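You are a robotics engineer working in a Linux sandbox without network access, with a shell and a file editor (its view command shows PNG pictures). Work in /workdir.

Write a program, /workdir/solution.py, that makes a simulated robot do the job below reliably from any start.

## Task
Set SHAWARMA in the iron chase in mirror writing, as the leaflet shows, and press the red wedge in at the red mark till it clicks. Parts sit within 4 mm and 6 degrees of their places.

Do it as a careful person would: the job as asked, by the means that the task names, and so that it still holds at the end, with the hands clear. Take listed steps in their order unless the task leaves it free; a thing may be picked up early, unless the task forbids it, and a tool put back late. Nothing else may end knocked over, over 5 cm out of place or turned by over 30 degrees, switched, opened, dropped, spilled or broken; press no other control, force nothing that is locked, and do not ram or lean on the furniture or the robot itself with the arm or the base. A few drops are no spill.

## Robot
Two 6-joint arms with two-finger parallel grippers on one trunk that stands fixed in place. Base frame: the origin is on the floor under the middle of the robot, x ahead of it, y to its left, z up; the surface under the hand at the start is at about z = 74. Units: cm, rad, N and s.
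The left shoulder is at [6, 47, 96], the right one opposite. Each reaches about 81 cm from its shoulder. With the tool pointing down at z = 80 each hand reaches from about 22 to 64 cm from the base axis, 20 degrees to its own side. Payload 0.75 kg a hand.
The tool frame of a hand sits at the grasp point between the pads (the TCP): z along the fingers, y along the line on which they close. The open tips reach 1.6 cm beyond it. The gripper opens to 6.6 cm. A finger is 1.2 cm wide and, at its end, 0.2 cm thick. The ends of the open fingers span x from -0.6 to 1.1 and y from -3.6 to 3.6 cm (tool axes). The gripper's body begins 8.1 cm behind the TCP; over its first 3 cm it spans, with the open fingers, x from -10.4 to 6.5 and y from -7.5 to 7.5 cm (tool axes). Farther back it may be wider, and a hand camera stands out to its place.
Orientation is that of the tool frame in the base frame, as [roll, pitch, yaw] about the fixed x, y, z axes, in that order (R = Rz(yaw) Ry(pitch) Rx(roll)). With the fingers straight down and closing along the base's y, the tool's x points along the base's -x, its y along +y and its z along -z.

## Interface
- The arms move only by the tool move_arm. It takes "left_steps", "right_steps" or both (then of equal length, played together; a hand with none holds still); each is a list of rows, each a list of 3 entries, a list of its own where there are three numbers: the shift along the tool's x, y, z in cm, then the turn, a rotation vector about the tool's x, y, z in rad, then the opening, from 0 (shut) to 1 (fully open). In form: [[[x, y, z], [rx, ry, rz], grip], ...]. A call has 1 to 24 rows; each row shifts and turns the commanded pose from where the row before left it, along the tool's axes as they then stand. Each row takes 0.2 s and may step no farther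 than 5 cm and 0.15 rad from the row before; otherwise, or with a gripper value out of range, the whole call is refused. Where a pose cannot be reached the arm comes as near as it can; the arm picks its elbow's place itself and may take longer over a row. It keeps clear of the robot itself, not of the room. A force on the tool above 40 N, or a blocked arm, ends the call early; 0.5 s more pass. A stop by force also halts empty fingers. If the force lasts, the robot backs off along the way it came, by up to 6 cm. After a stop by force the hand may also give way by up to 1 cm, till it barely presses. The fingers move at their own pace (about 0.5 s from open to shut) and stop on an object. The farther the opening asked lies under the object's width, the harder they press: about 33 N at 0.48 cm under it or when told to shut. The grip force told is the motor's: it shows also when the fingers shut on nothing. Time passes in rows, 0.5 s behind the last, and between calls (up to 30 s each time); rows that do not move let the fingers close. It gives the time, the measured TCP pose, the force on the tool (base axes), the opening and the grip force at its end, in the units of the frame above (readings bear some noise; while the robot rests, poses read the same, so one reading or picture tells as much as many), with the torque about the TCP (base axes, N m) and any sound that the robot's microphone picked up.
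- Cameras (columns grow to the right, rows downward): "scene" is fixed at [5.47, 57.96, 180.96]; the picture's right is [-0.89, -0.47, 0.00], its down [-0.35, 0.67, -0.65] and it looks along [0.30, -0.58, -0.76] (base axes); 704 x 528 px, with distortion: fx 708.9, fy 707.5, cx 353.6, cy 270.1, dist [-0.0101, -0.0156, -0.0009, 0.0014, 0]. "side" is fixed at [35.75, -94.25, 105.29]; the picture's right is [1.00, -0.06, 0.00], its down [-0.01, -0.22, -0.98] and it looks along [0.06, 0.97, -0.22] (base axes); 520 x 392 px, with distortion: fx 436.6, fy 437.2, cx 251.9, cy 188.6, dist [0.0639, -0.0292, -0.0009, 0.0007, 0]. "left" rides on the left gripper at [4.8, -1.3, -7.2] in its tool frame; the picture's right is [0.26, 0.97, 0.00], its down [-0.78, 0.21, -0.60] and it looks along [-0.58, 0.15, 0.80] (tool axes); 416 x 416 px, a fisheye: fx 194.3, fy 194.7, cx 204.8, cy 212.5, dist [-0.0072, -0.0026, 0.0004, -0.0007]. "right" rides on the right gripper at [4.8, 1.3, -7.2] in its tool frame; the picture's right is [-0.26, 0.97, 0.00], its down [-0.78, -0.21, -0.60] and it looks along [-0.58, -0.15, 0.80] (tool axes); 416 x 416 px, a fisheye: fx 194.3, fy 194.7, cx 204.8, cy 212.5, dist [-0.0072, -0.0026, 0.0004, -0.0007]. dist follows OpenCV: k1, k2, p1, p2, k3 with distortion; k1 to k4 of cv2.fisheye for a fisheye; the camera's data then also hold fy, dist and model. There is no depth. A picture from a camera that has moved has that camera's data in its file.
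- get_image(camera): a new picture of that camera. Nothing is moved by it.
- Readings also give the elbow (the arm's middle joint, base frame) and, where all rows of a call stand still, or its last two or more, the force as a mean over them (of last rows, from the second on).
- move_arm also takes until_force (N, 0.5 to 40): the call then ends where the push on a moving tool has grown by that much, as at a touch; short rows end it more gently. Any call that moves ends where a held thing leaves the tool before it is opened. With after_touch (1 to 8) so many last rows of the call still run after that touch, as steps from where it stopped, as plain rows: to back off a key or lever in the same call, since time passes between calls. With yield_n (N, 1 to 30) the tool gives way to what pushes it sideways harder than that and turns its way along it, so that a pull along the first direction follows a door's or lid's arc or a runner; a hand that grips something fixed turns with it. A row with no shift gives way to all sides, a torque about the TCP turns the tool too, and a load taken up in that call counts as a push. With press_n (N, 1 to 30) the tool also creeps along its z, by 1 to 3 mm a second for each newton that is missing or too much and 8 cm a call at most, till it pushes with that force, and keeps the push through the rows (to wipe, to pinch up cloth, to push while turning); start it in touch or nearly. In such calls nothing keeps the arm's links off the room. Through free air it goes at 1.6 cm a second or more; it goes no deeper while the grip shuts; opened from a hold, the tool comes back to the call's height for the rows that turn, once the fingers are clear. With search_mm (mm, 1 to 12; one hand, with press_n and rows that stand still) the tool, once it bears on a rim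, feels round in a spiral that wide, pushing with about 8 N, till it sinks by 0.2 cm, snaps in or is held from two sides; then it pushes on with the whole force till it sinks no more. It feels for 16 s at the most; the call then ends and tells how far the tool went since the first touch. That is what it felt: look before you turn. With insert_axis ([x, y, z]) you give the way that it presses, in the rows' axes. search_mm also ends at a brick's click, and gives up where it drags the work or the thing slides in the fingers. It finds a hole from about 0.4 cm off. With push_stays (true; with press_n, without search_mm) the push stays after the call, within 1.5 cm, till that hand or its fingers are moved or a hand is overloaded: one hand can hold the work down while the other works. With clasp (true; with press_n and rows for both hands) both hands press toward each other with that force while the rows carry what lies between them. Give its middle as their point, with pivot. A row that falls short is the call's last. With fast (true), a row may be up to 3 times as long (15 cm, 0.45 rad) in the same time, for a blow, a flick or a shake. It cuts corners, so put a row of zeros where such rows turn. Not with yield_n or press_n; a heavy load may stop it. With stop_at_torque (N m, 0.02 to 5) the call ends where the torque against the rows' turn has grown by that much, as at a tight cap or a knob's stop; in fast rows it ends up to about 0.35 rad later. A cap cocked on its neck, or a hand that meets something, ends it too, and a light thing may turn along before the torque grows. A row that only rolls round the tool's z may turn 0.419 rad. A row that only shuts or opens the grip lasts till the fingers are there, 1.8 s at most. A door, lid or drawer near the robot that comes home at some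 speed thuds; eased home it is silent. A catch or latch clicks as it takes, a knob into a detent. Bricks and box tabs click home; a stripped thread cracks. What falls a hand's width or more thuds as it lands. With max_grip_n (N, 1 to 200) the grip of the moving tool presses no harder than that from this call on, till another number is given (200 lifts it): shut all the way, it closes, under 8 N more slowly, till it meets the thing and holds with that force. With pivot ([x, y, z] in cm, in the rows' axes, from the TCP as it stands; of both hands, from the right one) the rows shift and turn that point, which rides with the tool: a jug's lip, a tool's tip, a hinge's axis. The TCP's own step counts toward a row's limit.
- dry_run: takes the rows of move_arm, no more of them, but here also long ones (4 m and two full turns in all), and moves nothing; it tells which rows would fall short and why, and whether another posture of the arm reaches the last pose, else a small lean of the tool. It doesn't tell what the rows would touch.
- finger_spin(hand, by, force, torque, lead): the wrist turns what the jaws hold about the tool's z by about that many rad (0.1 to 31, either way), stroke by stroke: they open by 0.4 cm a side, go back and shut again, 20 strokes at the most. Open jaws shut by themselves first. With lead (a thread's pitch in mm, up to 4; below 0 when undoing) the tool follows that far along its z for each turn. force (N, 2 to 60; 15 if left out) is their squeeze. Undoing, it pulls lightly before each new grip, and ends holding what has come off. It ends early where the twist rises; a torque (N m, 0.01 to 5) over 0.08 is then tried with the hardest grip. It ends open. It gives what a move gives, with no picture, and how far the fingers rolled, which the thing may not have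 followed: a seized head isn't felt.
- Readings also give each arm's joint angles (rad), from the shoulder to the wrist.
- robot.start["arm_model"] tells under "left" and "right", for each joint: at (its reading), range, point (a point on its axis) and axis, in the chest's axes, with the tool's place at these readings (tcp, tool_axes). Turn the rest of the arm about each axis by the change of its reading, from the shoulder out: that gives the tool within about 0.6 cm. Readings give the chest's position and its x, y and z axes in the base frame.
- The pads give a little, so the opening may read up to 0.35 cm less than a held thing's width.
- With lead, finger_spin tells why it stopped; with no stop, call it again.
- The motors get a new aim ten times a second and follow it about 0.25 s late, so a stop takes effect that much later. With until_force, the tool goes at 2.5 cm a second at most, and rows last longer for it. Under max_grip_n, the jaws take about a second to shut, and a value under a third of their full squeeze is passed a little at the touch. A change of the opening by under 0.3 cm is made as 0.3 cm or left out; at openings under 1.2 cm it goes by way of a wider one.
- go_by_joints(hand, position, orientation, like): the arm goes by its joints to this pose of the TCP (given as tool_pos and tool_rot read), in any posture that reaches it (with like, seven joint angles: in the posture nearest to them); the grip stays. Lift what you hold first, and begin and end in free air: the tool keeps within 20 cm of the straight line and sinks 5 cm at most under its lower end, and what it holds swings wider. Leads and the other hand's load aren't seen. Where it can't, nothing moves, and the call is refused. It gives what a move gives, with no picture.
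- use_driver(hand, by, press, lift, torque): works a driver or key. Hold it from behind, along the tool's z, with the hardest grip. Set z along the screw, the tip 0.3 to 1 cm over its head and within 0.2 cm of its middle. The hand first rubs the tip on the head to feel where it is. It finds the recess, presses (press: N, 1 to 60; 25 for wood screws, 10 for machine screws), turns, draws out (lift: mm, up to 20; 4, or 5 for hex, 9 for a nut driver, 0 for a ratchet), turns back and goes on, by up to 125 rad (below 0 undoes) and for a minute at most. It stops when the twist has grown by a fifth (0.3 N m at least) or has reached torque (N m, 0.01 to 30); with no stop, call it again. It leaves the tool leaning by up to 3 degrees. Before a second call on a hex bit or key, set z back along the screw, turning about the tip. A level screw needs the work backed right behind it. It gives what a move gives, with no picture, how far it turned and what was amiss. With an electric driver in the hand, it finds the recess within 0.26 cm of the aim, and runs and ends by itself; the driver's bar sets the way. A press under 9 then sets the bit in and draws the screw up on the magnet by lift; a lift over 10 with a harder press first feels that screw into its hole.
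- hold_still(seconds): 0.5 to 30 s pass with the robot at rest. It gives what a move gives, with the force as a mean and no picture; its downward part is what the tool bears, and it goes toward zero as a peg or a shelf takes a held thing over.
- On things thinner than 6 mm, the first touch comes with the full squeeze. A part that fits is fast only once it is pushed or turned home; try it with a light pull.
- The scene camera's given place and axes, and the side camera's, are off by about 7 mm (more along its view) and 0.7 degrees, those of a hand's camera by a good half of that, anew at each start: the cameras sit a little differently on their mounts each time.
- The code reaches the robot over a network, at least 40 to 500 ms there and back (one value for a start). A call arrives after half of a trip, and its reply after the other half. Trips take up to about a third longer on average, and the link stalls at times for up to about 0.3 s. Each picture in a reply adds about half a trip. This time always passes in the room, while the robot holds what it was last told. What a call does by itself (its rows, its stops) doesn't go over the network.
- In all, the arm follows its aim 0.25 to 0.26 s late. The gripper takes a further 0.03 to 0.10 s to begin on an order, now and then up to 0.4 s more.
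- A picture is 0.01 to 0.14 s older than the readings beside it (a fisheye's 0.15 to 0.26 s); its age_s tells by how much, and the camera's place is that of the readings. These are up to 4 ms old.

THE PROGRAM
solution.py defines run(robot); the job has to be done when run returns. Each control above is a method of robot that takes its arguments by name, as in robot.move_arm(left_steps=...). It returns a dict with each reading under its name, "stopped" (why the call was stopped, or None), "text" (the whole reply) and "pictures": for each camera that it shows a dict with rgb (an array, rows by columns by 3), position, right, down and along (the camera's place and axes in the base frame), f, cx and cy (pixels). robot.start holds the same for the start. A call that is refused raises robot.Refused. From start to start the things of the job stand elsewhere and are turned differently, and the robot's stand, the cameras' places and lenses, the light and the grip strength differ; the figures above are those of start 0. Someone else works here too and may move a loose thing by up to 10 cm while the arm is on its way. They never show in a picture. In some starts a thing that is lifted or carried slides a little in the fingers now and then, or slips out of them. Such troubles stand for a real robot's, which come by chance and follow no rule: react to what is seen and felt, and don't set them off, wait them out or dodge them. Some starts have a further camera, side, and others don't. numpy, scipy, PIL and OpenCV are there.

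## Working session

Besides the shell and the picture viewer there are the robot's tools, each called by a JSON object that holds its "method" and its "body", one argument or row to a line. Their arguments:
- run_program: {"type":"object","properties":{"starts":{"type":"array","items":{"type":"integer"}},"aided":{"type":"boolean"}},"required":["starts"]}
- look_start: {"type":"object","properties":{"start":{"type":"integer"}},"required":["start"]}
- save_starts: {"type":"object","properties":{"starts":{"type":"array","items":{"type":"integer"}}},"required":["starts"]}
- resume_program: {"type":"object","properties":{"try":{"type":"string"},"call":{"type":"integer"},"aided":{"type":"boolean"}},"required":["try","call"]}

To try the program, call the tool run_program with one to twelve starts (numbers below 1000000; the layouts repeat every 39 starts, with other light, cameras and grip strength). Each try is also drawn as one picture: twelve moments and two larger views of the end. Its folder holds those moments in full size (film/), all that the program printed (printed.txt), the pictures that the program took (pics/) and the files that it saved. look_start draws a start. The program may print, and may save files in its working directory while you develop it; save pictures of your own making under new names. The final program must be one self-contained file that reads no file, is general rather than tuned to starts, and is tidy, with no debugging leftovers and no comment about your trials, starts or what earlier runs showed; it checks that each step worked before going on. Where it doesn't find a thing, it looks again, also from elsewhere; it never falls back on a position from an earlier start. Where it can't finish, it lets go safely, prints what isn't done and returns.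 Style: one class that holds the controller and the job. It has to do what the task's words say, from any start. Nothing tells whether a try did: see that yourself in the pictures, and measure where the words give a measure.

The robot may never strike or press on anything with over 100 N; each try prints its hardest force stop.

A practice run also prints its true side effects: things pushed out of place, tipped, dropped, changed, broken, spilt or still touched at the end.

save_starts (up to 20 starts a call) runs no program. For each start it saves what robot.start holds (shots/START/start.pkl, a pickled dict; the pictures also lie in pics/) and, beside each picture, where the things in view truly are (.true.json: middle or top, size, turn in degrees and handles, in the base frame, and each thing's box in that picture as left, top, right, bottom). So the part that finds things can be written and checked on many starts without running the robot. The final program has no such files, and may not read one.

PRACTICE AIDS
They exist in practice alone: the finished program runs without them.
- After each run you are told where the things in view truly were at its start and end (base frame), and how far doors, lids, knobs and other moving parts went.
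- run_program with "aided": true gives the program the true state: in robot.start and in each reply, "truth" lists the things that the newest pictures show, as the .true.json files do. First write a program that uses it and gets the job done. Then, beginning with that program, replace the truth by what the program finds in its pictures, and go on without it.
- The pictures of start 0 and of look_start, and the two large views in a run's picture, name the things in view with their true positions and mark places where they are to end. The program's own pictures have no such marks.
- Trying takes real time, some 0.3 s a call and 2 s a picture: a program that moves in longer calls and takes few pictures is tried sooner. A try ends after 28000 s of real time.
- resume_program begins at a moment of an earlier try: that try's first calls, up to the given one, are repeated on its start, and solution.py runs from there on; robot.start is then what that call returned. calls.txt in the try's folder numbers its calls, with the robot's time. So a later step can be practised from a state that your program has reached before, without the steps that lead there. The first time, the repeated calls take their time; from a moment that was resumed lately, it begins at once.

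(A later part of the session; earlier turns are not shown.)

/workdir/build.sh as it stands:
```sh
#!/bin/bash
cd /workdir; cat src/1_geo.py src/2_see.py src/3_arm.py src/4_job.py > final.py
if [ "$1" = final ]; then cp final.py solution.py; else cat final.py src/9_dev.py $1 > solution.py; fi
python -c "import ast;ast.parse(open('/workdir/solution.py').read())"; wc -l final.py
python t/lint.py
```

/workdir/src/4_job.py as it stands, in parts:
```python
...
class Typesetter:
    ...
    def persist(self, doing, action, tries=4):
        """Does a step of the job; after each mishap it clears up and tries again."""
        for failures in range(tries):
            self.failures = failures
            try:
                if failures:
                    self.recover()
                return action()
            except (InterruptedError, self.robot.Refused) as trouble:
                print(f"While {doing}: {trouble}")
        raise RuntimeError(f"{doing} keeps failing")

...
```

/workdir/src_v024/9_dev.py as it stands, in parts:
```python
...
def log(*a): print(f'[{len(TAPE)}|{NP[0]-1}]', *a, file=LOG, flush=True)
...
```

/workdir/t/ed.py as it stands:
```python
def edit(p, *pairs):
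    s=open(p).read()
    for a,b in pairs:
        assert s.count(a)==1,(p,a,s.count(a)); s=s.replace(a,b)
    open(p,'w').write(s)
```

{"method": "run_program", "body": {
  "starts": [49,1064,1005,1084,1047,1151,1081,1088,1153,1068],
  "aided": true
}}

```text
start 49: the program ran to its end; ended at 614 s after 254 calls; force stops 0; side effects: none; picture: runs/033_start49/film.png
truly, at the start (base frame, cm): letter s block middle [27.3, 26.9, 76.3], turned 137.0 degrees; letter h block middle [31.2, 20.4, 76.3], turned -178.0 degrees; letter a block middle [58.4, -24.1, 76.0], turned -85.0 degrees; letter w block middle [52.5, -8.1, 76.3], turned -124.0 degrees; letter a block middle [35.5, -7.0, 76.3], turned -20.0 degrees; letter r block middle [37.9, -19.9, 76.3], turned -161.0 degrees; letter m block middle [52.2, 10.2, 76.3], turned 15.0 degrees; letter a block middle [25.6, 5.5, 76.3], turned -3.0 degrees; red wedge middle [55.1, -0.3, 77.1], turned 167.0 degrees; letter e block middle [30.5, 2.0, 76.3], turned -85.0 degrees; iron chase middle [43.5, 2.0, 76.3], turned -90.0 degrees; type kit board middle [40.5, 2.0, 74.6], turned -90.0 degrees; letter n block middle [48.0, 28.0, 76.3], turned -97.0 degrees; type leaflet middle [71.4, 14.8, 87.3], turned -90.0 degrees
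truly, at the end (base frame, cm): letter s block middle [43.5, -8.4, 77.5], turned -90.0 degrees; letter h block middle [43.5, -6.2, 77.5], turned -90.0 degrees; letter a block middle [43.5, -3.7, 77.5], turned -90.0 degrees; letter w block middle [43.5, -0.7, 77.5], turned -90.0 degrees; letter a block middle [43.5, 2.3, 77.5], turned -90.0 degrees; letter r block middle [43.5, 4.7, 77.5], turned -90.0 degrees; letter m block middle [43.5, 7.3, 77.5], turned -90.0 degrees; letter a block middle [43.6, 10.1, 77.5], turned -90.0 degrees; red wedge middle [43.5, 12.5, 78.3], turned 90.0 degrees; blue tape gun middle [39.9, 62.9, 76.9], turned 10.0 degrees; letter n block middle [48.0, 28.0, 76.3], turned -97.0 degrees; address label middle [58.0, 76.5, 81.5], turned -90.0 degrees; label feeder middle [60.6, 76.5, 77.7], turned -90.0 degrees
SHAWARMA is set and the wedge has clicked home.

start 1064: the program ran to its end; ended at 681 s after 296 calls; force stops 0; side effects: none; picture: runs/033_start1064/film.png
truly, at the start (base frame, cm): letter s block middle [28.8, 30.2, 76.3], turned 19.0 degrees; letter h block middle [37.0, 26.8, 76.3], turned 90.0 degrees; letter a block middle [50.9, 3.5, 76.3], turned 117.0 degrees; letter w block middle [56.7, -5.0, 76.3], turned 172.0 degrees; letter a block middle [32.9, -3.7, 76.3], turned 97.0 degrees; letter r block middle [40.2, -15.5, 76.3], turned -142.0 degrees; letter m block middle [35.3, -22.2, 76.3], turned -161.0 degrees; letter a block middle [42.9, 31.8, 76.3], turned -2.0 degrees; red wedge middle [52.2, -19.2, 77.1], turned 46.0 degrees; letter e block middle [30.5, 7.0, 76.3], turned -85.0 degrees; iron chase middle [43.5, 7.0, 76.3], turned -90.0 degrees; type kit board middle [40.5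, 7.0, 74.6], turned -90.0 degrees; letter n block middle [48.0, 33.0, 76.3], turned -97.0 degrees; type leaflet middle [73.0, 15.0, 87.3], turned -94.0 degrees
truly, at the end (base frame, cm): letter s block middle [43.5, -3.4, 77.5], turned 90.0 degrees; letter h block middle [43.6, -1.2, 77.5], turned -90.0 degrees; letter a block middle [43.6, 1.3, 77.5], turned -90.0 degrees; letter w block middle [43.5, 4.3, 77.5], turned -90.0 degrees; letter a block middle [43.6, 7.3, 77.5], turned -90.0 degrees; letter r block middle [43.6, 9.7, 77.5], turned -90.0 degrees; letter m block middle [43.5, 12.3, 77.5], turned -90.0 degrees; letter a block middle [43.6, 15.1, 77.5], turned -90.0 degrees; red wedge middle [43.6, 17.5, 78.3], turned -91.0 degrees; blue tape gun middle [39.9, 67.9, 76.9], turned 10.0 degrees; letter n block middle [48.0, 33.0, 76.3], turned -97.0 degrees; address label middle [58.0, 81.5, 81.5], turned -90.0 degrees
While setting the H: the H is not where it was
SHAWARMA is set and the wedge has clicked home.

start 1005: the program ran to its end; ended at 578 s after 263 calls; force stops 0; side effects: none; picture: runs/033_start1005/film.png
truly, at the start (base frame, cm): letter s block middle [32.0, 34.1, 76.3], turned -20.0 degrees; letter h block middle [34.3, 26.3, 76.3], turned 33.0 degrees; letter a block middle [30.3, -17.2, 76.3], turned 19.0 degrees; letter w block middle [27.4, 6.8, 76.3], turned -143.0 degrees; letter a block middle [26.2, 30.9, 76.3], turned -35.0 degrees; letter r block middle [56.1, 0.3, 76.3], turned 51.0 degrees; letter m block middle [46.4, -8.5, 76.3], turned -20.0 degrees; letter a block middle [53.2, 17.8, 76.3], turned -72.0 degrees; red wedge middle [55.3, -13.9, 77.1], turned -46.0 degrees; iron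 chase middle [43.5, 12.0, 76.3], turned -90.0 degrees; type kit board middle [40.5, 12.0, 74.6], turned -90.0 degrees; letter e block middle [30.5, 12.0, 76.3], turned -85.0 degrees; letter n block middle [48.0, 38.0, 76.3], turned -97.0 degrees; type leaflet middle [73.0, 20.9, 87.3], turned -93.0 degrees
truly, at the end (base frame, cm): letter s block middle [43.6, 1.6, 77.5], turned 90.0 degrees; letter h block middle [43.6, 3.8, 77.5], turned 90.0 degrees; letter a block middle [43.6, 20.1, 77.5], turned -90.0 degrees; letter w block middle [43.6, 9.3, 77.5], turned -90.0 degrees; letter a block middle [43.6, 12.3, 77.5], turned -90.0 degrees; letter r block middle [43.5, 14.7, 77.5], turned -90.0 degrees; letter m block middle [43.6, 17.3, 77.5], turned -90.0 degrees; letter a block middle [43.6, 6.3, 77.5], turned -90.0 degrees; red wedge middle [43.6, 22.5, 78.3], turned -90.0 degrees; letter n block middle [48.0, 38.0, 76.3], turned -97.0 degrees; blue tape gun middle [39.9, 72.9, 76.9], turned 10.0 degrees; letter e block middle [30.5, 12.0, 76.3], turned -85.0 degrees
SHAWARMA is set and the wedge has clicked home.

start 1084: the program ran to its end; ended at 647 s after 257 calls; force stops 0; side effects: none; picture: runs/033_start1084/film.png
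truly, at the start (base frame, cm): letter s block middle [35.9, 13.9, 76.3], turned -164.0 degrees; letter h block middle [22.9, -10.1, 76.3], turned 39.0 degrees; letter a block middle [47.2, -26.9, 76.3], turned -37.0 degrees; letter w block middle [49.1, 10.1, 76.3], turned 23.0 degrees; letter a block middle [53.5, -8.8, 76.0], turned -66.0 degrees; letter r block middle [49.0, -16.6, 76.3], turned -179.0 degrees; letter m block middle [31.7, -29.9, 76.3], turned -63.0 degrees; letter a block middle [19.8, 2.5, 76.3], turned -64.0 degrees; red wedge middle [42.0, -38.2, 74.8], turned 96.0 degrees; iron chase middle [38.5, -3.0, 76.3], turned -90.0 degrees; type kit board middle [35.5, -3.0, 74.6], turned -90.0 degrees; letter e block middle [25.5, -3.0, 76.3], turned -85.0 degrees; letter n block middle [43.0, 23.0, 76.3], turned -97.0 degrees; type leaflet middle [69.7, -7.7, 87.3], turned -83.0 degrees
truly, at the end (base frame, cm): letter s block middle [38.5, -13.4, 77.5], turned -90.0 degrees; letter h block middle [38.5, -11.2, 77.5], turned 90.0 degrees; letter a block middle [38.6, 5.2, 77.5], turned -90.0 degrees; letter w block middle [38.5, -5.7, 77.5], turned -90.0 degrees; letter a block middle [38.5, -8.7, 77.5], turned -90.0 degrees; letter r block middle [38.5, -0.3, 77.5], turned -90.0 degrees; letter m block middle [38.5, 2.3, 77.5], turned -90.0 degrees; letter a block middle [38.5, -2.7, 77.5], turned -90.0 degrees; red wedge middle [38.5, 7.5, 78.3], turned 89.0 degrees; blue tape gun middle [34.9, 57.9, 76.9], turned 10.0 degrees; address label middle [53.0, 71.5, 81.5], turned -90.0 degrees; letter n block middle [43.0, 23.0, 76.3], turned -97.0 degrees; label feeder middle [55.6, 71.5, 77.7], turned -90.0 degrees; order carton right bottom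 flap middle [24.5, 86.0, 74.4], turned to -0.0 degrees (shut 90.0, open 0.0)
truly, parts that move: order carton right wall turns from 90 (shut) to 0 (open) degrees: 2 at the start, 2 to 2 on the way, 2 at the end; order carton right bottom flap turns from 90 (shut) to 0 (open) degrees: -0 at the start, -0 to -0 on the way, -0 at the end
SHAWARMA is set and the wedge has clicked home.

start 1047: the program ran to its end; ended at 468 s after 200 calls; force stops 0; side effects: none; picture: runs/033_start1047/film.png
truly, at the start (base frame, cm): letter s block middle [22.9, 35.9, 76.3], turned -133.0 degrees; letter h block middle [26.8, -2.5, 76.3], turned 85.0 degrees; letter a block middle [31.2, 3.2, 76.3], turned 74.0 degrees; letter w block middle [53.8, 24.3, 75.9], turned 124.0 degrees; letter a block middle [48.6, 3.7, 76.3], turned -168.0 degrees; letter r block middle [31.1, -9.8, 76.3], turned -37.0 degrees; letter m block middle [51.7, 12.2, 76.3], turned -27.0 degrees; letter a block middle [31.0, 13.8, 76.3], turned -153.0 degrees; red wedge middle [49.4, -16.1, 77.1], turned 150.0 degrees; iron chase middle [38.5, 12.0, 76.3], turned -90.0 degrees; type kit board middle [35.5, 12.0, 74.6], turned -90.0 degrees; letter e block middle [25.5, 12.0, 76.3], turned -85.0 degrees; letter n block middle [43.0, 38.0, 76.3], turned -97.0 degrees; type leaflet middle [70.7, 24.5, 87.3], turned -85.0 degrees
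truly, at the end (base frame, cm): letter s block middle [38.6, 1.6, 77.5], turned -90.0 degrees; letter h block middle [38.6, 3.8, 77.5], turned 90.0 degrees; letter a block middle [38.6, 6.3, 77.5], turned -90.0 degrees; letter w block middle [38.6, 9.3, 77.5], turned -90.0 degrees; letter a block middle [38.5, 20.1, 77.5], turned -90.0 degrees; letter r block middle [38.6, 14.7, 77.5], turned -90.0 degrees; letter m block middle [38.6, 17.3, 77.5], turned -90.0 degrees; letter a block middle [38.6, 12.3, 77.5], turned -90.0 degrees; red wedge middle [38.6, 22.5, 78.3], turned 90.0 degrees; letter n block middle [43.0, 38.0, 76.3], turned -97.0 degrees; blue tape gun middle [34.9, 72.9, 76.9], turned 10.0 degrees; letter e block middle [25.5, 12.0, 76.3], turned -85.0 degrees; iron chase middle [38.6, 11.9, 76.3], turned -90.0 degrees
SHAWARMA is set and the wedge has clicked home.

start 1151: the program ran to its end; ended at 602 s after 252 calls; force stops 0; side effects: none; picture: runs/033_start1151/film.png
truly, at the start (base frame, cm): letter s block middle [49.4, 20.6, 76.3], turned -123.0 degrees; letter h block middle [37.0, -26.1, 76.3], turned -31.0 degrees; letter a block middle [49.3, -27.9, 76.3], turned -46.0 degrees; letter w block middle [34.0, 15.5, 76.3], turned -156.0 degrees; letter a block middle [51.8, -4.9, 76.3], turned -77.0 degrees; letter r block middle [30.7, -8.7, 76.3], turned -4.0 degrees; letter m block middle [24.2, -33.8, 76.3], turned -30.0 degrees; letter a block middle [33.4, 26.5, 76.3], turned -67.0 degrees; red wedge middle [48.3, -36.5, 75.9], turned 14.0 degrees; iron chase middle [38.5, -3.0, 76.3], turned -90.0 degrees; type kit board middle [35.5, -3.0, 74.6], turned -90.0 degrees; letter e block middle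 [25.5, -3.0, 76.3], turned -85.0 degrees; letter n block middle [43.0, 23.0, 76.3], turned -97.0 degrees; type leaflet middle [70.2, -5.4, 87.3], turned -94.0 degrees
truly, at the end (base frame, cm): letter s block middle [38.5, -13.4, 77.5], turned -90.0 degrees; letter h block middle [38.5, -11.2, 77.5], turned -90.0 degrees; letter a block middle [38.5, -2.7, 77.5], turned -90.0 degrees; letter w block middle [38.5, -5.7, 77.5], turned -90.0 degrees; letter a block middle [38.5, -8.7, 77.5], turned -90.0 degrees; letter r block middle [38.5, -0.3, 77.5], turned -90.0 degrees; letter m block middle [38.6, 2.3, 77.5], turned -90.0 degrees; letter a block middle [38.6, 5.2, 77.5], turned -90.0 degrees; red wedge middle [38.5, 7.5, 78.3], turned 91.0 degrees; blue tape gun middle [34.9, 57.9, 76.9], turned 10.0 degrees; address label middle [53.0, 71.5, 81.5], turned -90.0 degrees; letter n block middle [43.0, 23.0, 76.3], turned -97.0 degrees; label feeder middle [55.6, 71.5, 77.7], turned -90.0 degrees; order carton right wall middle [33.0, 86.0, 74.4], turned to 2.0 degrees (shut 90.0, open 0.0); order carton right bottom flap middle [24.5, 86.0, 74.4], turned to -0.0 degrees (shut 90.0, open 0.0); order carton right top flap middle [41.5, 86.0, 74.4], turned to -0.0 degrees (shut 90.0, open 0.0)
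truly, parts that move: order carton right wall turns from 90 (shut) to 0 (open) degrees: 2 at the start, 2 to 2 on the way, 2 at the end; order carton right bottom flap turns from 90 (shut) to 0 (open) degrees: -0 at the start, -0 to -0 on the way, -0 at the end; order carton right top flap turns from 90 (shut) to 0 (open) degrees: -0 at the start, -0 to -0 on the way, -0 at the end
While setting the A: the A does not sit well
SHAWARMA is set and the wedge has clicked home.

start 1081: the program ran to its end; ended at 571 s after 247 calls; force stops 0; side effects: none; picture: runs/033_start1081/film.png
truly, at the start (base frame, cm): letter s block middle [56.4, -5.6, 76.3], turned -69.0 degrees; letter h block middle [34.1, 0.9, 76.3], turned -4.0 degrees; letter a block middle [41.3, -41.9, 75.3], turned 73.0 degrees; letter w block middle [52.3, -13.2, 76.3], turned -9.0 degrees; letter a block middle [29.9, 11.0, 76.3], turned -130.0 degrees; letter r block middle [25.5, -31.0, 76.3], turned -99.0 degrees; letter m block middle [36.9, -31.1, 76.3], turned -20.0 degrees; letter a block middle [52.3, 3.9, 76.3], turned -133.0 degrees; red wedge middle [54.0, -27.4, 77.1], turned -13.0 degrees; letter e block middle [30.5, -8.0, 76.3], turned -85.0 degrees; iron chase middle [43.5, -8.0, 76.3], turned -90.0 degrees; type kit board middle [40.5, -8.0, 74.6], turned -90.0 degrees; letter n block middle [48.0, 18.0, 76.3], turned -97.0 degrees; type leaflet middle [74.2, 5.1, 87.3], turned -92.0 degrees
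truly, at the end (base frame, cm): letter s block middle [43.6, -18.4, 77.5], turned 90.0 degrees; letter h block middle [43.5, -16.2, 77.5], turned -90.0 degrees; letter a block middle [43.5, -13.7, 77.5], turned -90.0 degrees; letter w block middle [43.5, -10.7, 77.5], turned -90.0 degrees; letter a block middle [43.5, 0.1, 77.5], turned -90.0 degrees; letter r block middle [43.5, -5.3, 77.5], turned -90.0 degrees; letter m block middle [43.5, -2.7, 77.5], turned -90.0 degrees; letter a block middle [43.5, -7.7, 77.5], turned -90.0 degrees; red wedge middle [43.5, 2.5, 78.3], turned 89.0 degrees; blue tape gun middle [39.9, 52.9, 76.9], turned 10.0 degrees; address label middle [58.0, 66.5, 81.5], turned -90.0 degrees; order carton right bottom flap middle [29.5, 81.0, 74.4], turned to -0.0 degrees (shut 90.0, open 0.0); label feeder middle [60.6, 66.5, 77.7], turned -90.0 degrees; order carton right wall middle [38.0, 81.0, 74.4], turned to 2.0 degrees (shut 90.0, open 0.0); order carton back bottom flap middle [29.1, 84.5, 75.1], turned to 0.0 degrees (shut 90.0, open 0.0); order carton right top flap middle [46.5, 81.0, 74.4], turned to -0.0 degrees (shut 90.0, open 0.0)
truly, parts that move: order carton right bottom flap turns from 90 (shut) to 0 (open) degrees: -0 at the start, -0 to -0 on the way, -0 at the end; order carton right wall turns from 90 (shut) to 0 (open) degrees: 2 at the start, 2 to 2 on the way, 2 at the end; order carton back bottom flap turns from 90 (shut) to 0 (open) degrees: 0 at the start, 0 to 0 on the way, 0 at the end; order carton right top flap turns from 90 (shut) to 0 (open) degrees: -0 at the start, -0 to -0 on the way, -0 at the end
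SHAWARMA is set and the wedge has clicked home.

start 1088: the program ran to its end; ended at 579 s after 255 calls; force stops 0; side effects: none; picture: runs/033_start1088/film.png
truly, at the start (base frame, cm): letter s block middle [25.9, 24.2, 76.3], turned -64.0 degrees; letter h block middle [53.9, -13.5, 75.9], turned -56.0 degrees; letter a block middle [35.0, -17.9, 76.3], turned -75.0 degrees; letter w block middle [21.1, 7.2, 76.3], turned -153.0 degrees; letter a block middle [51.7, 1.3, 76.3], turned 125.0 degrees; letter r block middle [24.1, -9.3, 76.3], turned 41.0 degrees; letter m block middle [23.3, -25.7, 76.3], turned -71.0 degrees; letter a block middle [24.4, 30.7, 76.3], turned 136.0 degrees; red wedge middle [51.3, -27.8, 77.1], turned 33.0 degrees; letter e block middle [25.5, 2.0, 76.3], turned -85.0 degrees; iron chase middle [38.5, 2.0, 76.3], turned -90.0 degrees; type kit board middle [35.5, 2.0, 74.6], turned -90.0 degrees; letter n block middle [43.0, 28.0, 76.3], turned -97.0 degrees
truly, at the end (base frame, cm): letter s block middle [38.6, -8.4, 77.5], turned 90.0 degrees; letter h block middle [38.5, -6.2, 77.5], turned 90.0 degrees; letter a block middle [38.5, -3.7, 77.5], turned -90.0 degrees; letter w block middle [38.6, -0.7, 77.5], turned -90.0 degrees; letter a block middle [38.5, 2.3, 77.5], turned -90.0 degrees; letter r block middle [38.5, 4.7, 77.5], turned -90.0 degrees; letter m block middle [38.6, 7.3, 77.5], turned -90.0 degrees; letter a block middle [38.6, 10.2, 77.5], turned -90.0 degrees; red wedge middle [38.5, 12.5, 78.3], turned -90.0 degrees; blue tape gun middle [34.9, 62.9, 76.9], turned 10.0 degrees; letter n block middle [43.0, 28.0, 76.3], turned -97.0 degrees
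SHAWARMA is set and the wedge has clicked home.

start 1153: the program ran to its end; ended at 606 s after 265 calls; force stops 0; side effects: none; picture: runs/033_start1153/film.png
truly, at the start (base frame, cm): letter s block middle [46.9, 42.9, 76.3], turned -2.0 degrees; letter h block middle [35.1, 7.4, 76.3], turned -163.0 degrees; letter a block middle [55.5, -1.4, 76.3], turned -160.0 degrees; letter w block middle [31.6, 41.6, 76.3], turned -166.0 degrees; letter a block middle [53.6, 11.7, 76.3], turned -131.0 degrees; letter r block middle [45.5, -5.9, 76.3], turned 128.0 degrees; letter m block middle [44.5, -20.7, 75.8], turned 170.0 degrees; letter a block middle [24.7, 9.6, 76.3], turned 27.0 degrees; red wedge middle [52.8, -12.1, 77.1], turned 100.0 degrees; letter e block middle [30.5, 12.0, 76.3], turned -85.0 degrees; iron chase middle [43.5, 12.0, 76.3], turned -90.0 degrees; type kit board middle [40.5, 12.0, 74.6], turned -90.0 degrees; letter n block middle [48.0, 38.0, 76.3], turned -97.0 degrees
truly, at the end (base frame, cm): letter s block middle [43.6, 1.6, 77.5], turned -90.0 degrees; letter h block middle [43.6, 3.8, 77.5], turned -90.0 degrees; letter a block middle [43.6, 12.3, 77.5], turned -90.0 degrees; letter w block middle [43.6, 9.3, 77.5], turned -90.0 degrees; letter a block middle [43.6, 6.3, 77.5], turned -90.0 degrees; letter r block middle [43.6, 14.7, 77.5], turned -90.0 degrees; letter m block middle [43.6, 17.3, 77.5], turned -90.0 degrees; letter a block middle [43.6, 20.1, 77.5], turned -90.0 degrees; red wedge middle [43.6, 22.4, 78.3], turned -90.0 degrees; letter n block middle [48.0, 38.0, 76.3], turned -97.0 degrees; blue tape gun middle [39.9, 72.9, 76.9], turned 10.0 degrees; letter e block middle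 [30.5, 12.0, 76.3], turned -85.0 degrees
SHAWARMA is set and the wedge has clicked home.

start 1068: the program ran to its end; ended at 558 s after 255 calls; force stops 0; side effects: none; picture: runs/033_start1068/film.png
truly, at the start (base frame, cm): letter s block middle [43.4, 26.3, 76.3], turned 122.0 degrees; letter h block middle [52.0, 18.2, 76.3], turned -160.0 degrees; letter a block middle [25.0, -5.8, 76.3], turned 6.0 degrees; letter w block middle [41.8, -14.3, 76.3], turned -71.0 degrees; letter a block middle [53.6, 7.8, 75.9], turned -122.0 degrees; letter r block middle [26.2, 1.4, 76.3], turned -123.0 degrees; letter m block middle [30.9, -11.6, 76.3], turned 43.0 degrees; letter a block middle [20.2, 27.6, 76.3], turned 144.0 degrees; red wedge middle [51.4, -22.6, 77.1], turned 18.0 degrees; iron chase middle [38.5, 7.0, 76.3], turned -90.0 degrees; letter n block middle [43.0, 33.0, 76.3], turned -97.0 degrees; type kit board middle [35.5, 7.0, 74.6], turned -90.0 degrees; letter e block middle [25.5, 7.0, 76.3], turned -85.0 degrees; type leaflet middle [69.5, 15.1, 87.3], turned -86.0 degrees
truly, at the end (base frame, cm): letter s block middle [38.6, -3.4, 77.5], turned -90.0 degrees; letter h block middle [38.5, -1.2, 77.5], turned 90.0 degrees; letter a block middle [38.5, 1.3, 77.5], turned -90.0 degrees; letter w block middle [38.5, 4.3, 77.5], turned -90.0 degrees; letter a block middle [38.6, 7.3, 77.5], turned -90.0 degrees; letter r block middle [38.6, 9.7, 77.5], turned -90.0 degrees; letter m block middle [38.6, 12.3, 77.5], turned -90.0 degrees; letter a block middle [38.6, 15.1, 77.5], turned -90.0 degrees; red wedge middle [38.5, 17.5, 78.3], turned -90.0 degrees; blue tape gun middle [34.9, 67.9, 76.9], turned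 10.0 degrees; letter n block middle [43.0, 33.0, 76.3], turned -97.0 degrees; address label middle [53.0, 81.5, 81.5], turned -90.0 degrees
While setting the A: the left arm falls short
SHAWARMA is set and the wedge has clicked home.
```

```bash
cd /workdir; grep -n -B8 -A14 "FAIL" runs/033_start1151/log.txt | cut -c1-230; echo ------; grep -n -B8 -A10 "out of reach" runs/033_start1068/log.txt | cut -c1-330; echo; grep -h "TEXT" runs/033*/log.txt | sed 's/^[^ ]* //' | cut -c1-110 | sort | uniq -c | sort -rn | head -20
```

```text
25-[50|15]  pick None H@[ -1.53 -23.1    1.12] yaw-32 t0 s0.98/0.92 moved [-0.14  0.02  0.05] miss [-0.01 -0.    0.03] 3.5
26-[53|16]   reg right 96 [ 0.02 -0.13 -0.04]
27-[53|16]   hold True [ 0.04 -0.    0.02 -0.   -0.   -0.  ] at [-0.04 -7.47  5.6 ] [3.5 5.4 0. ]
28-[60|17]   letgo at [-0.03 -8.13  2.34] [ 7.8 10.9  1.1] -> H@[-0.04 -8.11  2.35] yaw-90 t0 s0.99/1.00 seat [-0.01 -8.14  2.27] chase [0.   0.03]
29-[60|17] PLAN A A@[13.4  -1.9   1.08] yaw-77 t0 s0.87/0.94 left span 3.6 back 0.15 roll 0.0 tilt 45 reach 56.6   0.1s
30-[69|19]  pick None A@[13.31 -1.85  1.16] yaw-77 t0 s0.76/0.68 moved [-0.09  0.06  0.08] miss [-0.17  0.11 -0.01] 3.5
31-[71|20]   hold True [ 0.57 -0.   -0.04 -0.   -0.03  0.  ] at [-0.03 -5.56  5.7 ] [ 0.2 -0.2 -0.7]
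32-[77|21]   letgo at [ 0.   -5.81  2.5 ] [-1.6  2.3  1. ] -> A@[ 0.   -5.26  2.33] yaw-89 t0 s0.95/0.91 seat [-0.   -5.64  2.27] chase [0.   0.03]
33:[77|21]  FAIL insert the A does not sit well A@[ 0.   -5.26  2.33] yaw-89 t0 s0.95/0.91 [(6.6, array([-4.9,  6.2, -0.3]))]
34-[84|22]  notice gone [] new ['A@[ 0.   -5.33  2.28] yaw-89 t0 s0.97/0.99']
35-[84|22] PLAN A A@[ 0.   -5.33  2.28] yaw-89 t0 s0.97/0.99 right span 3.6 back 0.15 roll 0.0 tilt 0 reach 50.4   0.0s
36-[91|24]  pick None A@[ 0.02 -5.29  2.34] yaw-89 t0 s0.99/0.98 moved [0.01 0.03 0.07] miss [-0.04  0.09  0.  ] 3.51
37-[93|25]   hold True [ 0.07 -0.01  0.03  0.   -0.01 -0.  ] at [-0.01 -5.01  5.8 ] [-0.7 -0.2 -1.8]
38-[100|26]   letgo at [ 0.04 -5.65  2.38] [3.9 6.9 1.2] -> A@[ 0.   -5.61  2.33] yaw-90 t0 s0.99/0.99 seat [-0.01 -5.63  2.27] chase [-0.    0.04]
39-[100|26] PLAN W W@[-4.51 18.56  1.08] yaw-155 t0 s0.97/0.90 left span 3.6 back 0.15 roll 0.0 tilt 20 reach 44.9   0.1s
40-[109|28]  pick None W@[-4.49 18.52  1.14] yaw-156 t0 s0.98/1.00 moved [ 0.02 -0.04  0.06] miss [-0.08  0.11 -0.05] 3.5
41-[112|29]   hold True [-0.02 -0.    0.08  0.    0.   -0.  ] at [-0.09 -1.56  5.77] [-0.1  0.4 -0.9]
42-[118|30]   letgo at [ 0.   -2.69  2.43] [-1.2  4.7  7.3] -> W@[-0.03 -2.6   2.36] yaw-90 t0 s0.97/0.97 seat [-0.   -2.66  2.27] chase [0.   0.01]
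43-[118|30] PLAN A A@[ 10.93 -24.95   1.08] yaw-46 t0 s0.96/0.84 right span 3.6 back 0.15 roll 0.0 tilt 5 reach 48.4   0.0s
44-[127|32]  pick None A@[ 10.86 -24.97   1.11] yaw-46 t0 s0.99/0.94 moved [-0.07 -0.02  0.03] miss [ 0.05 -0.04 -0.11] 3.5
45-[130|33]   hold True [-0.08 -0.01  0.14  0.   -0.01 -0.  ] at [-0.03  1.19  5.81] [-6.7 -8.3 -2.2]
46-[136|34]   letgo at [-0.04  0.3   2.39] [-5.2 -5.9 -0.9] -> A@[-0.02  0.37  2.32] yaw-90 t0 s0.99/0.99 seat [0.   0.33 2.27] chase [0. 0.]
47-[136|34] PLAN R R@[-7.82 -5.67  1.08] yaw-3 t0 s0.98/0.93 right span 3.6 back 0.15 roll 0.0 tilt 10 reach 47.8   0.1s
------
51-[156|41]  pick None M@[ -7.65 -18.64   1.12] yaw43 t0 s0.97/0.85 moved [-0.09 -0.07  0.04] miss [-0.1   0.01  0.01] 3.48
52-[158|42]   hold True [ 0.07 -0.01  0.03 -0.   -0.01 -0.  ] at [-11.82  -7.98   4.19] [ 0.6 -1.4 -0.7]
53-[163|43]   letgo at [-11.86  -8.04   1.12] [-1.5 -3.3  1. ] -> M@[-11.84  -8.02   1.09] yaw0 t0 s0.97/0.95 seat [-0.    5.32  2.27] chase [-0.   -0.01]
54-[163|43] PLAN M M@[-11.84  -8.02   1.08] yaw0 t0 s0.97/0.95 left span 3.6 back 0.15 roll 0.0 tilt 0 reach 52.5   0.0s
55-[172|45]  pick None M@[-11.81  -8.1    1.13] yaw-0 t0 s0.97/0.92 moved [ 0.03 -0.08  0.05] miss [-0.    0.06 -0.01] 3.48
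56-[175|46]   hold True [ 0.02  0.    0.04 -0.   -0.02  0.  ] at [0.12 6.1  5.63] [-0.6  2.3 -3. ]
57-[181|47]   letgo at [0.06 5.29 2.38] [-4.1  8.1  2.5] -> M@[0.02 5.32 2.34] yaw-90 t0 s0.97/0.98 seat [-0.    5.31  2.27] chase [-0.   -0.02]
58-[181|47] PLAN A A@[-18.3   20.62   1.08] yaw145 t0 s0.98/0.85 left span 3.6 back 0.50 roll 0.0 tilt 40 reach 38.2   0.2s
59:[184|48] TEXT ["left hand out of reach, approached as far as the arm can: row 5 (row 5: the arm would meet the robot's body; short by 0.3 cm and 0.0 rad)"]
60-[184|48]  FAIL pick the left arm falls short A@[-18.37  20.61   1.09] yaw145 t0 s0.98/0.99 [(4.7, array([ 3. , -2.7,  4.9]))]
61-[186|48] PLAN A A@[-18.37  20.61   1.09] yaw145 t0 s0.98/0.85 left span 3.6 back 0.30 roll -0.3 tilt 34 reach 33.7   0.1s
62-[193|50]  pick None A@[-18.34  20.62   1.12] yaw144 t0 s0.97/0.98 moved [0.03 0.01 0.03] miss [ 0.16 -0.12  0.07] 3.73
63-[196|51]   hold True [ 0.36 -0.   -0.1   0.   -0.05 -0.  ] at [0.12 8.49 5.76] [ 0.5 -0.4 -1.2]
64-[202|52]   letgo at [0.08 7.98 2.33] [-1.   4.1  4.7] -> A@[0.06 8.12 2.34] yaw-90 t0 s0.97/0.99 seat [0.   8.11 2.27] chase [ 0.   -0.02]
65-[204|53] CHECKROW 8
66-[204|53] PLAN wedge wedge@[ 13.02 -29.69   1.08] yaw18 t0 s1.10/0.98 right span 3.6 back 0.30 roll 0.0 tilt 0 reach 51.8 rest [-11.67  -8.     2.97] 0.2s
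67-[212|55]  pick None wedge@[ 12.94 -29.67   1.09] yaw18 t0 s1.10/0.98 moved [-0.08  0.01  0.01] miss [0.08 0.02 0.05] 3.48
68-[215|56]   hold True [ 0.12  0.   -0.12 -0.    0.    0.  ] at [-11.9   -8.07   3.87] [ 0.2 -1.3 -2.2]
69-[220|57]   letgo at [-11.84  -8.02   1.15] [-4.  -9.5 -0.6] -> wedge@[-11.9   -8.03   1.05] yaw0 t0 s1.10/0.98 seat [ 0.   10.5   2.27] chase [ 0.   -0.02]

     10 TEXT ['heard: snap']
      1 TEXT ["left hand out of reach, approached as far as the arm can: row 5 (row 5: the arm would meet the robot's 
```

```bash
cd /workdir; cat > t/m1.py <<'E'
import re,glob,sys,numpy as np
for d in sorted(glob.glob('runs/%s*'%sys.argv[1])):
    L=open(d+'/log.txt').read().split('\n')
    o=[]
    for key in (' pick ','letgo'):
        S=[(float(m[2]),float(m[3]),m[1],l.split(']')[0]) for l in L if key in l and 'FAIL' not in l for m in [re.search(r'(\w+)@.* s(-?[\d.]+)/([\d.]+)',l)] if m]
        o.append(f"{key.strip()} n{len(S)} min {min(S)} sup {min(s[1] for s in S)}")
    print(d[5:],*o,'holdF',sum('hold False' in l for l in L),'sweeps',sum('sweep' in l for l in L),'reg0',sum(re.search(r'reg \w+ 0 ',l) is not None for l in L),L[-2].split('] ')[-1])
E
python t/m1.py 033
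```

```text
033_start1005 pick n13 min (0.84, 0.73, 'R', '[110|31') sup 0.73 letgo n13 min (0.92, 0.92, 'S', '[41|13') sup 0.81 holdF 0 sweeps 0 reg0 1 END cpu 13 real 355
033_start1047 pick n10 min (0.94, 0.81, 'R', '[115|33') sup 0.8 letgo n10 min (0.91, 0.99, 'W', '[95|27') sup 0.82 holdF 0 sweeps 0 reg0 3 END cpu 12 real 274
033_start1064 pick n14 min (0.96, 0.77, 'M', '[194|50') sup 0.77 letgo n14 min (0.97, 0.91, 'W', '[114|32') sup 0.91 holdF 0 sweeps 0 reg0 1 END cpu 15 real 396
033_start1068 pick n12 min (0.9, 0.88, 'A', '[108|29') sup 0.85 letgo n12 min (0.96, 0.88, 'A', '[116|31') sup 0.88 holdF 0 sweeps 0 reg0 0 END cpu 15 real 340
033_start1081 pick n11 min (0.93, 0.77, 'A', '[138|38') sup 0.77 letgo n11 min (0.94, 0.99, 'A', '[147|40') sup 0.88 holdF 0 sweeps 0 reg0 1 END cpu 14 real 332
033_start1084 pick n11 min (0.9, 0.83, 'A', '[79|23') sup 0.68 letgo n11 min (0.93, 0.98, 'A', '[139|37') sup 0.82 holdF 0 sweeps 0 reg0 3 END cpu 15 real 382
033_start1088 pick n13 min (0.91, 0.9, 'H', '[57|17') sup 0.71 letgo n13 min (0.93, 0.83, 'wedge', '[246|64') sup 0.79 holdF 0 sweeps 1 reg0 2 END cpu 13 real 344
033_start1151 pick n11 min (0.76, 0.68, 'A', '[69|19') sup 0.68 letgo n11 min (0.95, 0.91, 'A', '[77|21') sup 0.78 holdF 0 sweeps 0 reg0 1 END cpu 15 real 352
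033_start1153 pick n13 min (0.93, 0.86, 'M', '[190|49') sup 0.78 letgo n13 min (0.87, 0.78, 'wedge', '[258|64') sup 0.78 holdF 0 sweeps 0 reg0 0 END cpu 15 real 358
033_start49 pick n10 min (0.9, 0.68, 'R', '[156|44') sup 0.68 letgo n10 min (0.96, 0.95, 'R', '[167|46') sup 0.94 holdF 0 sweeps 0 reg0 1 END cpu 16 real 364
```

```bash
cd /workdir; python - <<'E'
exec(open('t/ed.py').read())
edit('src/4_job.py',('except (InterruptedError, self.robot.Refused) as trouble:','except (InterruptedError, ValueError, self.robot.Refused) as trouble:'))
E
./build.sh final; sed -n '/def snap/,/def view_from/p' solution.py; awk 'length>125' solution.py | wc -l; md5sum solution.py; cp solution.py final_v034.py
```

```text
1425 final.py
    def snap(self, arm, calibrate=False):
        """A picture from this hand, with the fingers masked. They also tell the camera's mount and colour cast."""
        view = make_view(self.robot.get_image(camera=arm.name)["pictures"][arm.name])
        if calibrate:
            view.pose = inverse(arm.shoulder @ links(arm.q)[0]) @ view.pose
            fingers = locate_fingers(view, arm.opening)
            if fingers.support >= arm.mount_support:
                arm.mount, arm.mount_support = inverse(fingers.pose) @ view.pose, fingers.support
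        view.pose = arm.mount
        for side, piece in product((-1, 1), FINGER):
            cover(view, (piece + Y * arm.opening / 2) * [1, side, 1])
        if calibrate:
            arm.gains = white_balance(view)
        view.image *= arm.gains ** (1 - (view.image / 255) ** 4)
        view.pose = tool_pose(arm) @ arm.mount
        return view

    def look(self, arm):
        """A picture from this hand, placed in the kit's frame."""
        view = self.snap(arm)
        clear = view.clear.copy()
        if arm.held:
            cover(view, carry(tool_pose(arm) @ arm.hold, part_shape(arm.held.kind).vertices))
        register(arm, view, self.kit)
        view.clear = clear
        return view

    def meet_kit(self, arm):
        """Finds the kit from high above and ties the arm's frame to it. A second round settles for a poorer match."""
        stations = (40, 6, 0.25), (34, 0, 0.1), (44, 20, 0.35), (36, 30, 0.2)
        for demand, (x, y, tilt) in product((0.85, 0.6), stations):
            self.jump(arm, pose(turn(1, -tilt) @ DOWN, [x, y * arm.side, 102]))
            self.send(arm, [command(arm, arm.q, 0)] * 2)
            arm.base, arm.spread, arm.parked = arm.shoulder, ARM_SPREAD, False
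            view = self.snap(arm, calibrate=True)
            arm.base = inverse(locate_kit(view)) @ arm.base
            if arm.mount_support > demand and register(arm, view, self.kit) > 170 * demand:
                return view
        arm.base = arm.shoulder
        raise RuntimeError("the board with the chase is not found")

    def view_from(self, target, toward=Z, distance=17, yaws=np.arange(12) * np.pi / 6, arms=None):
0
c144988f13f20e35116ac0033356cd56  solution.py
```

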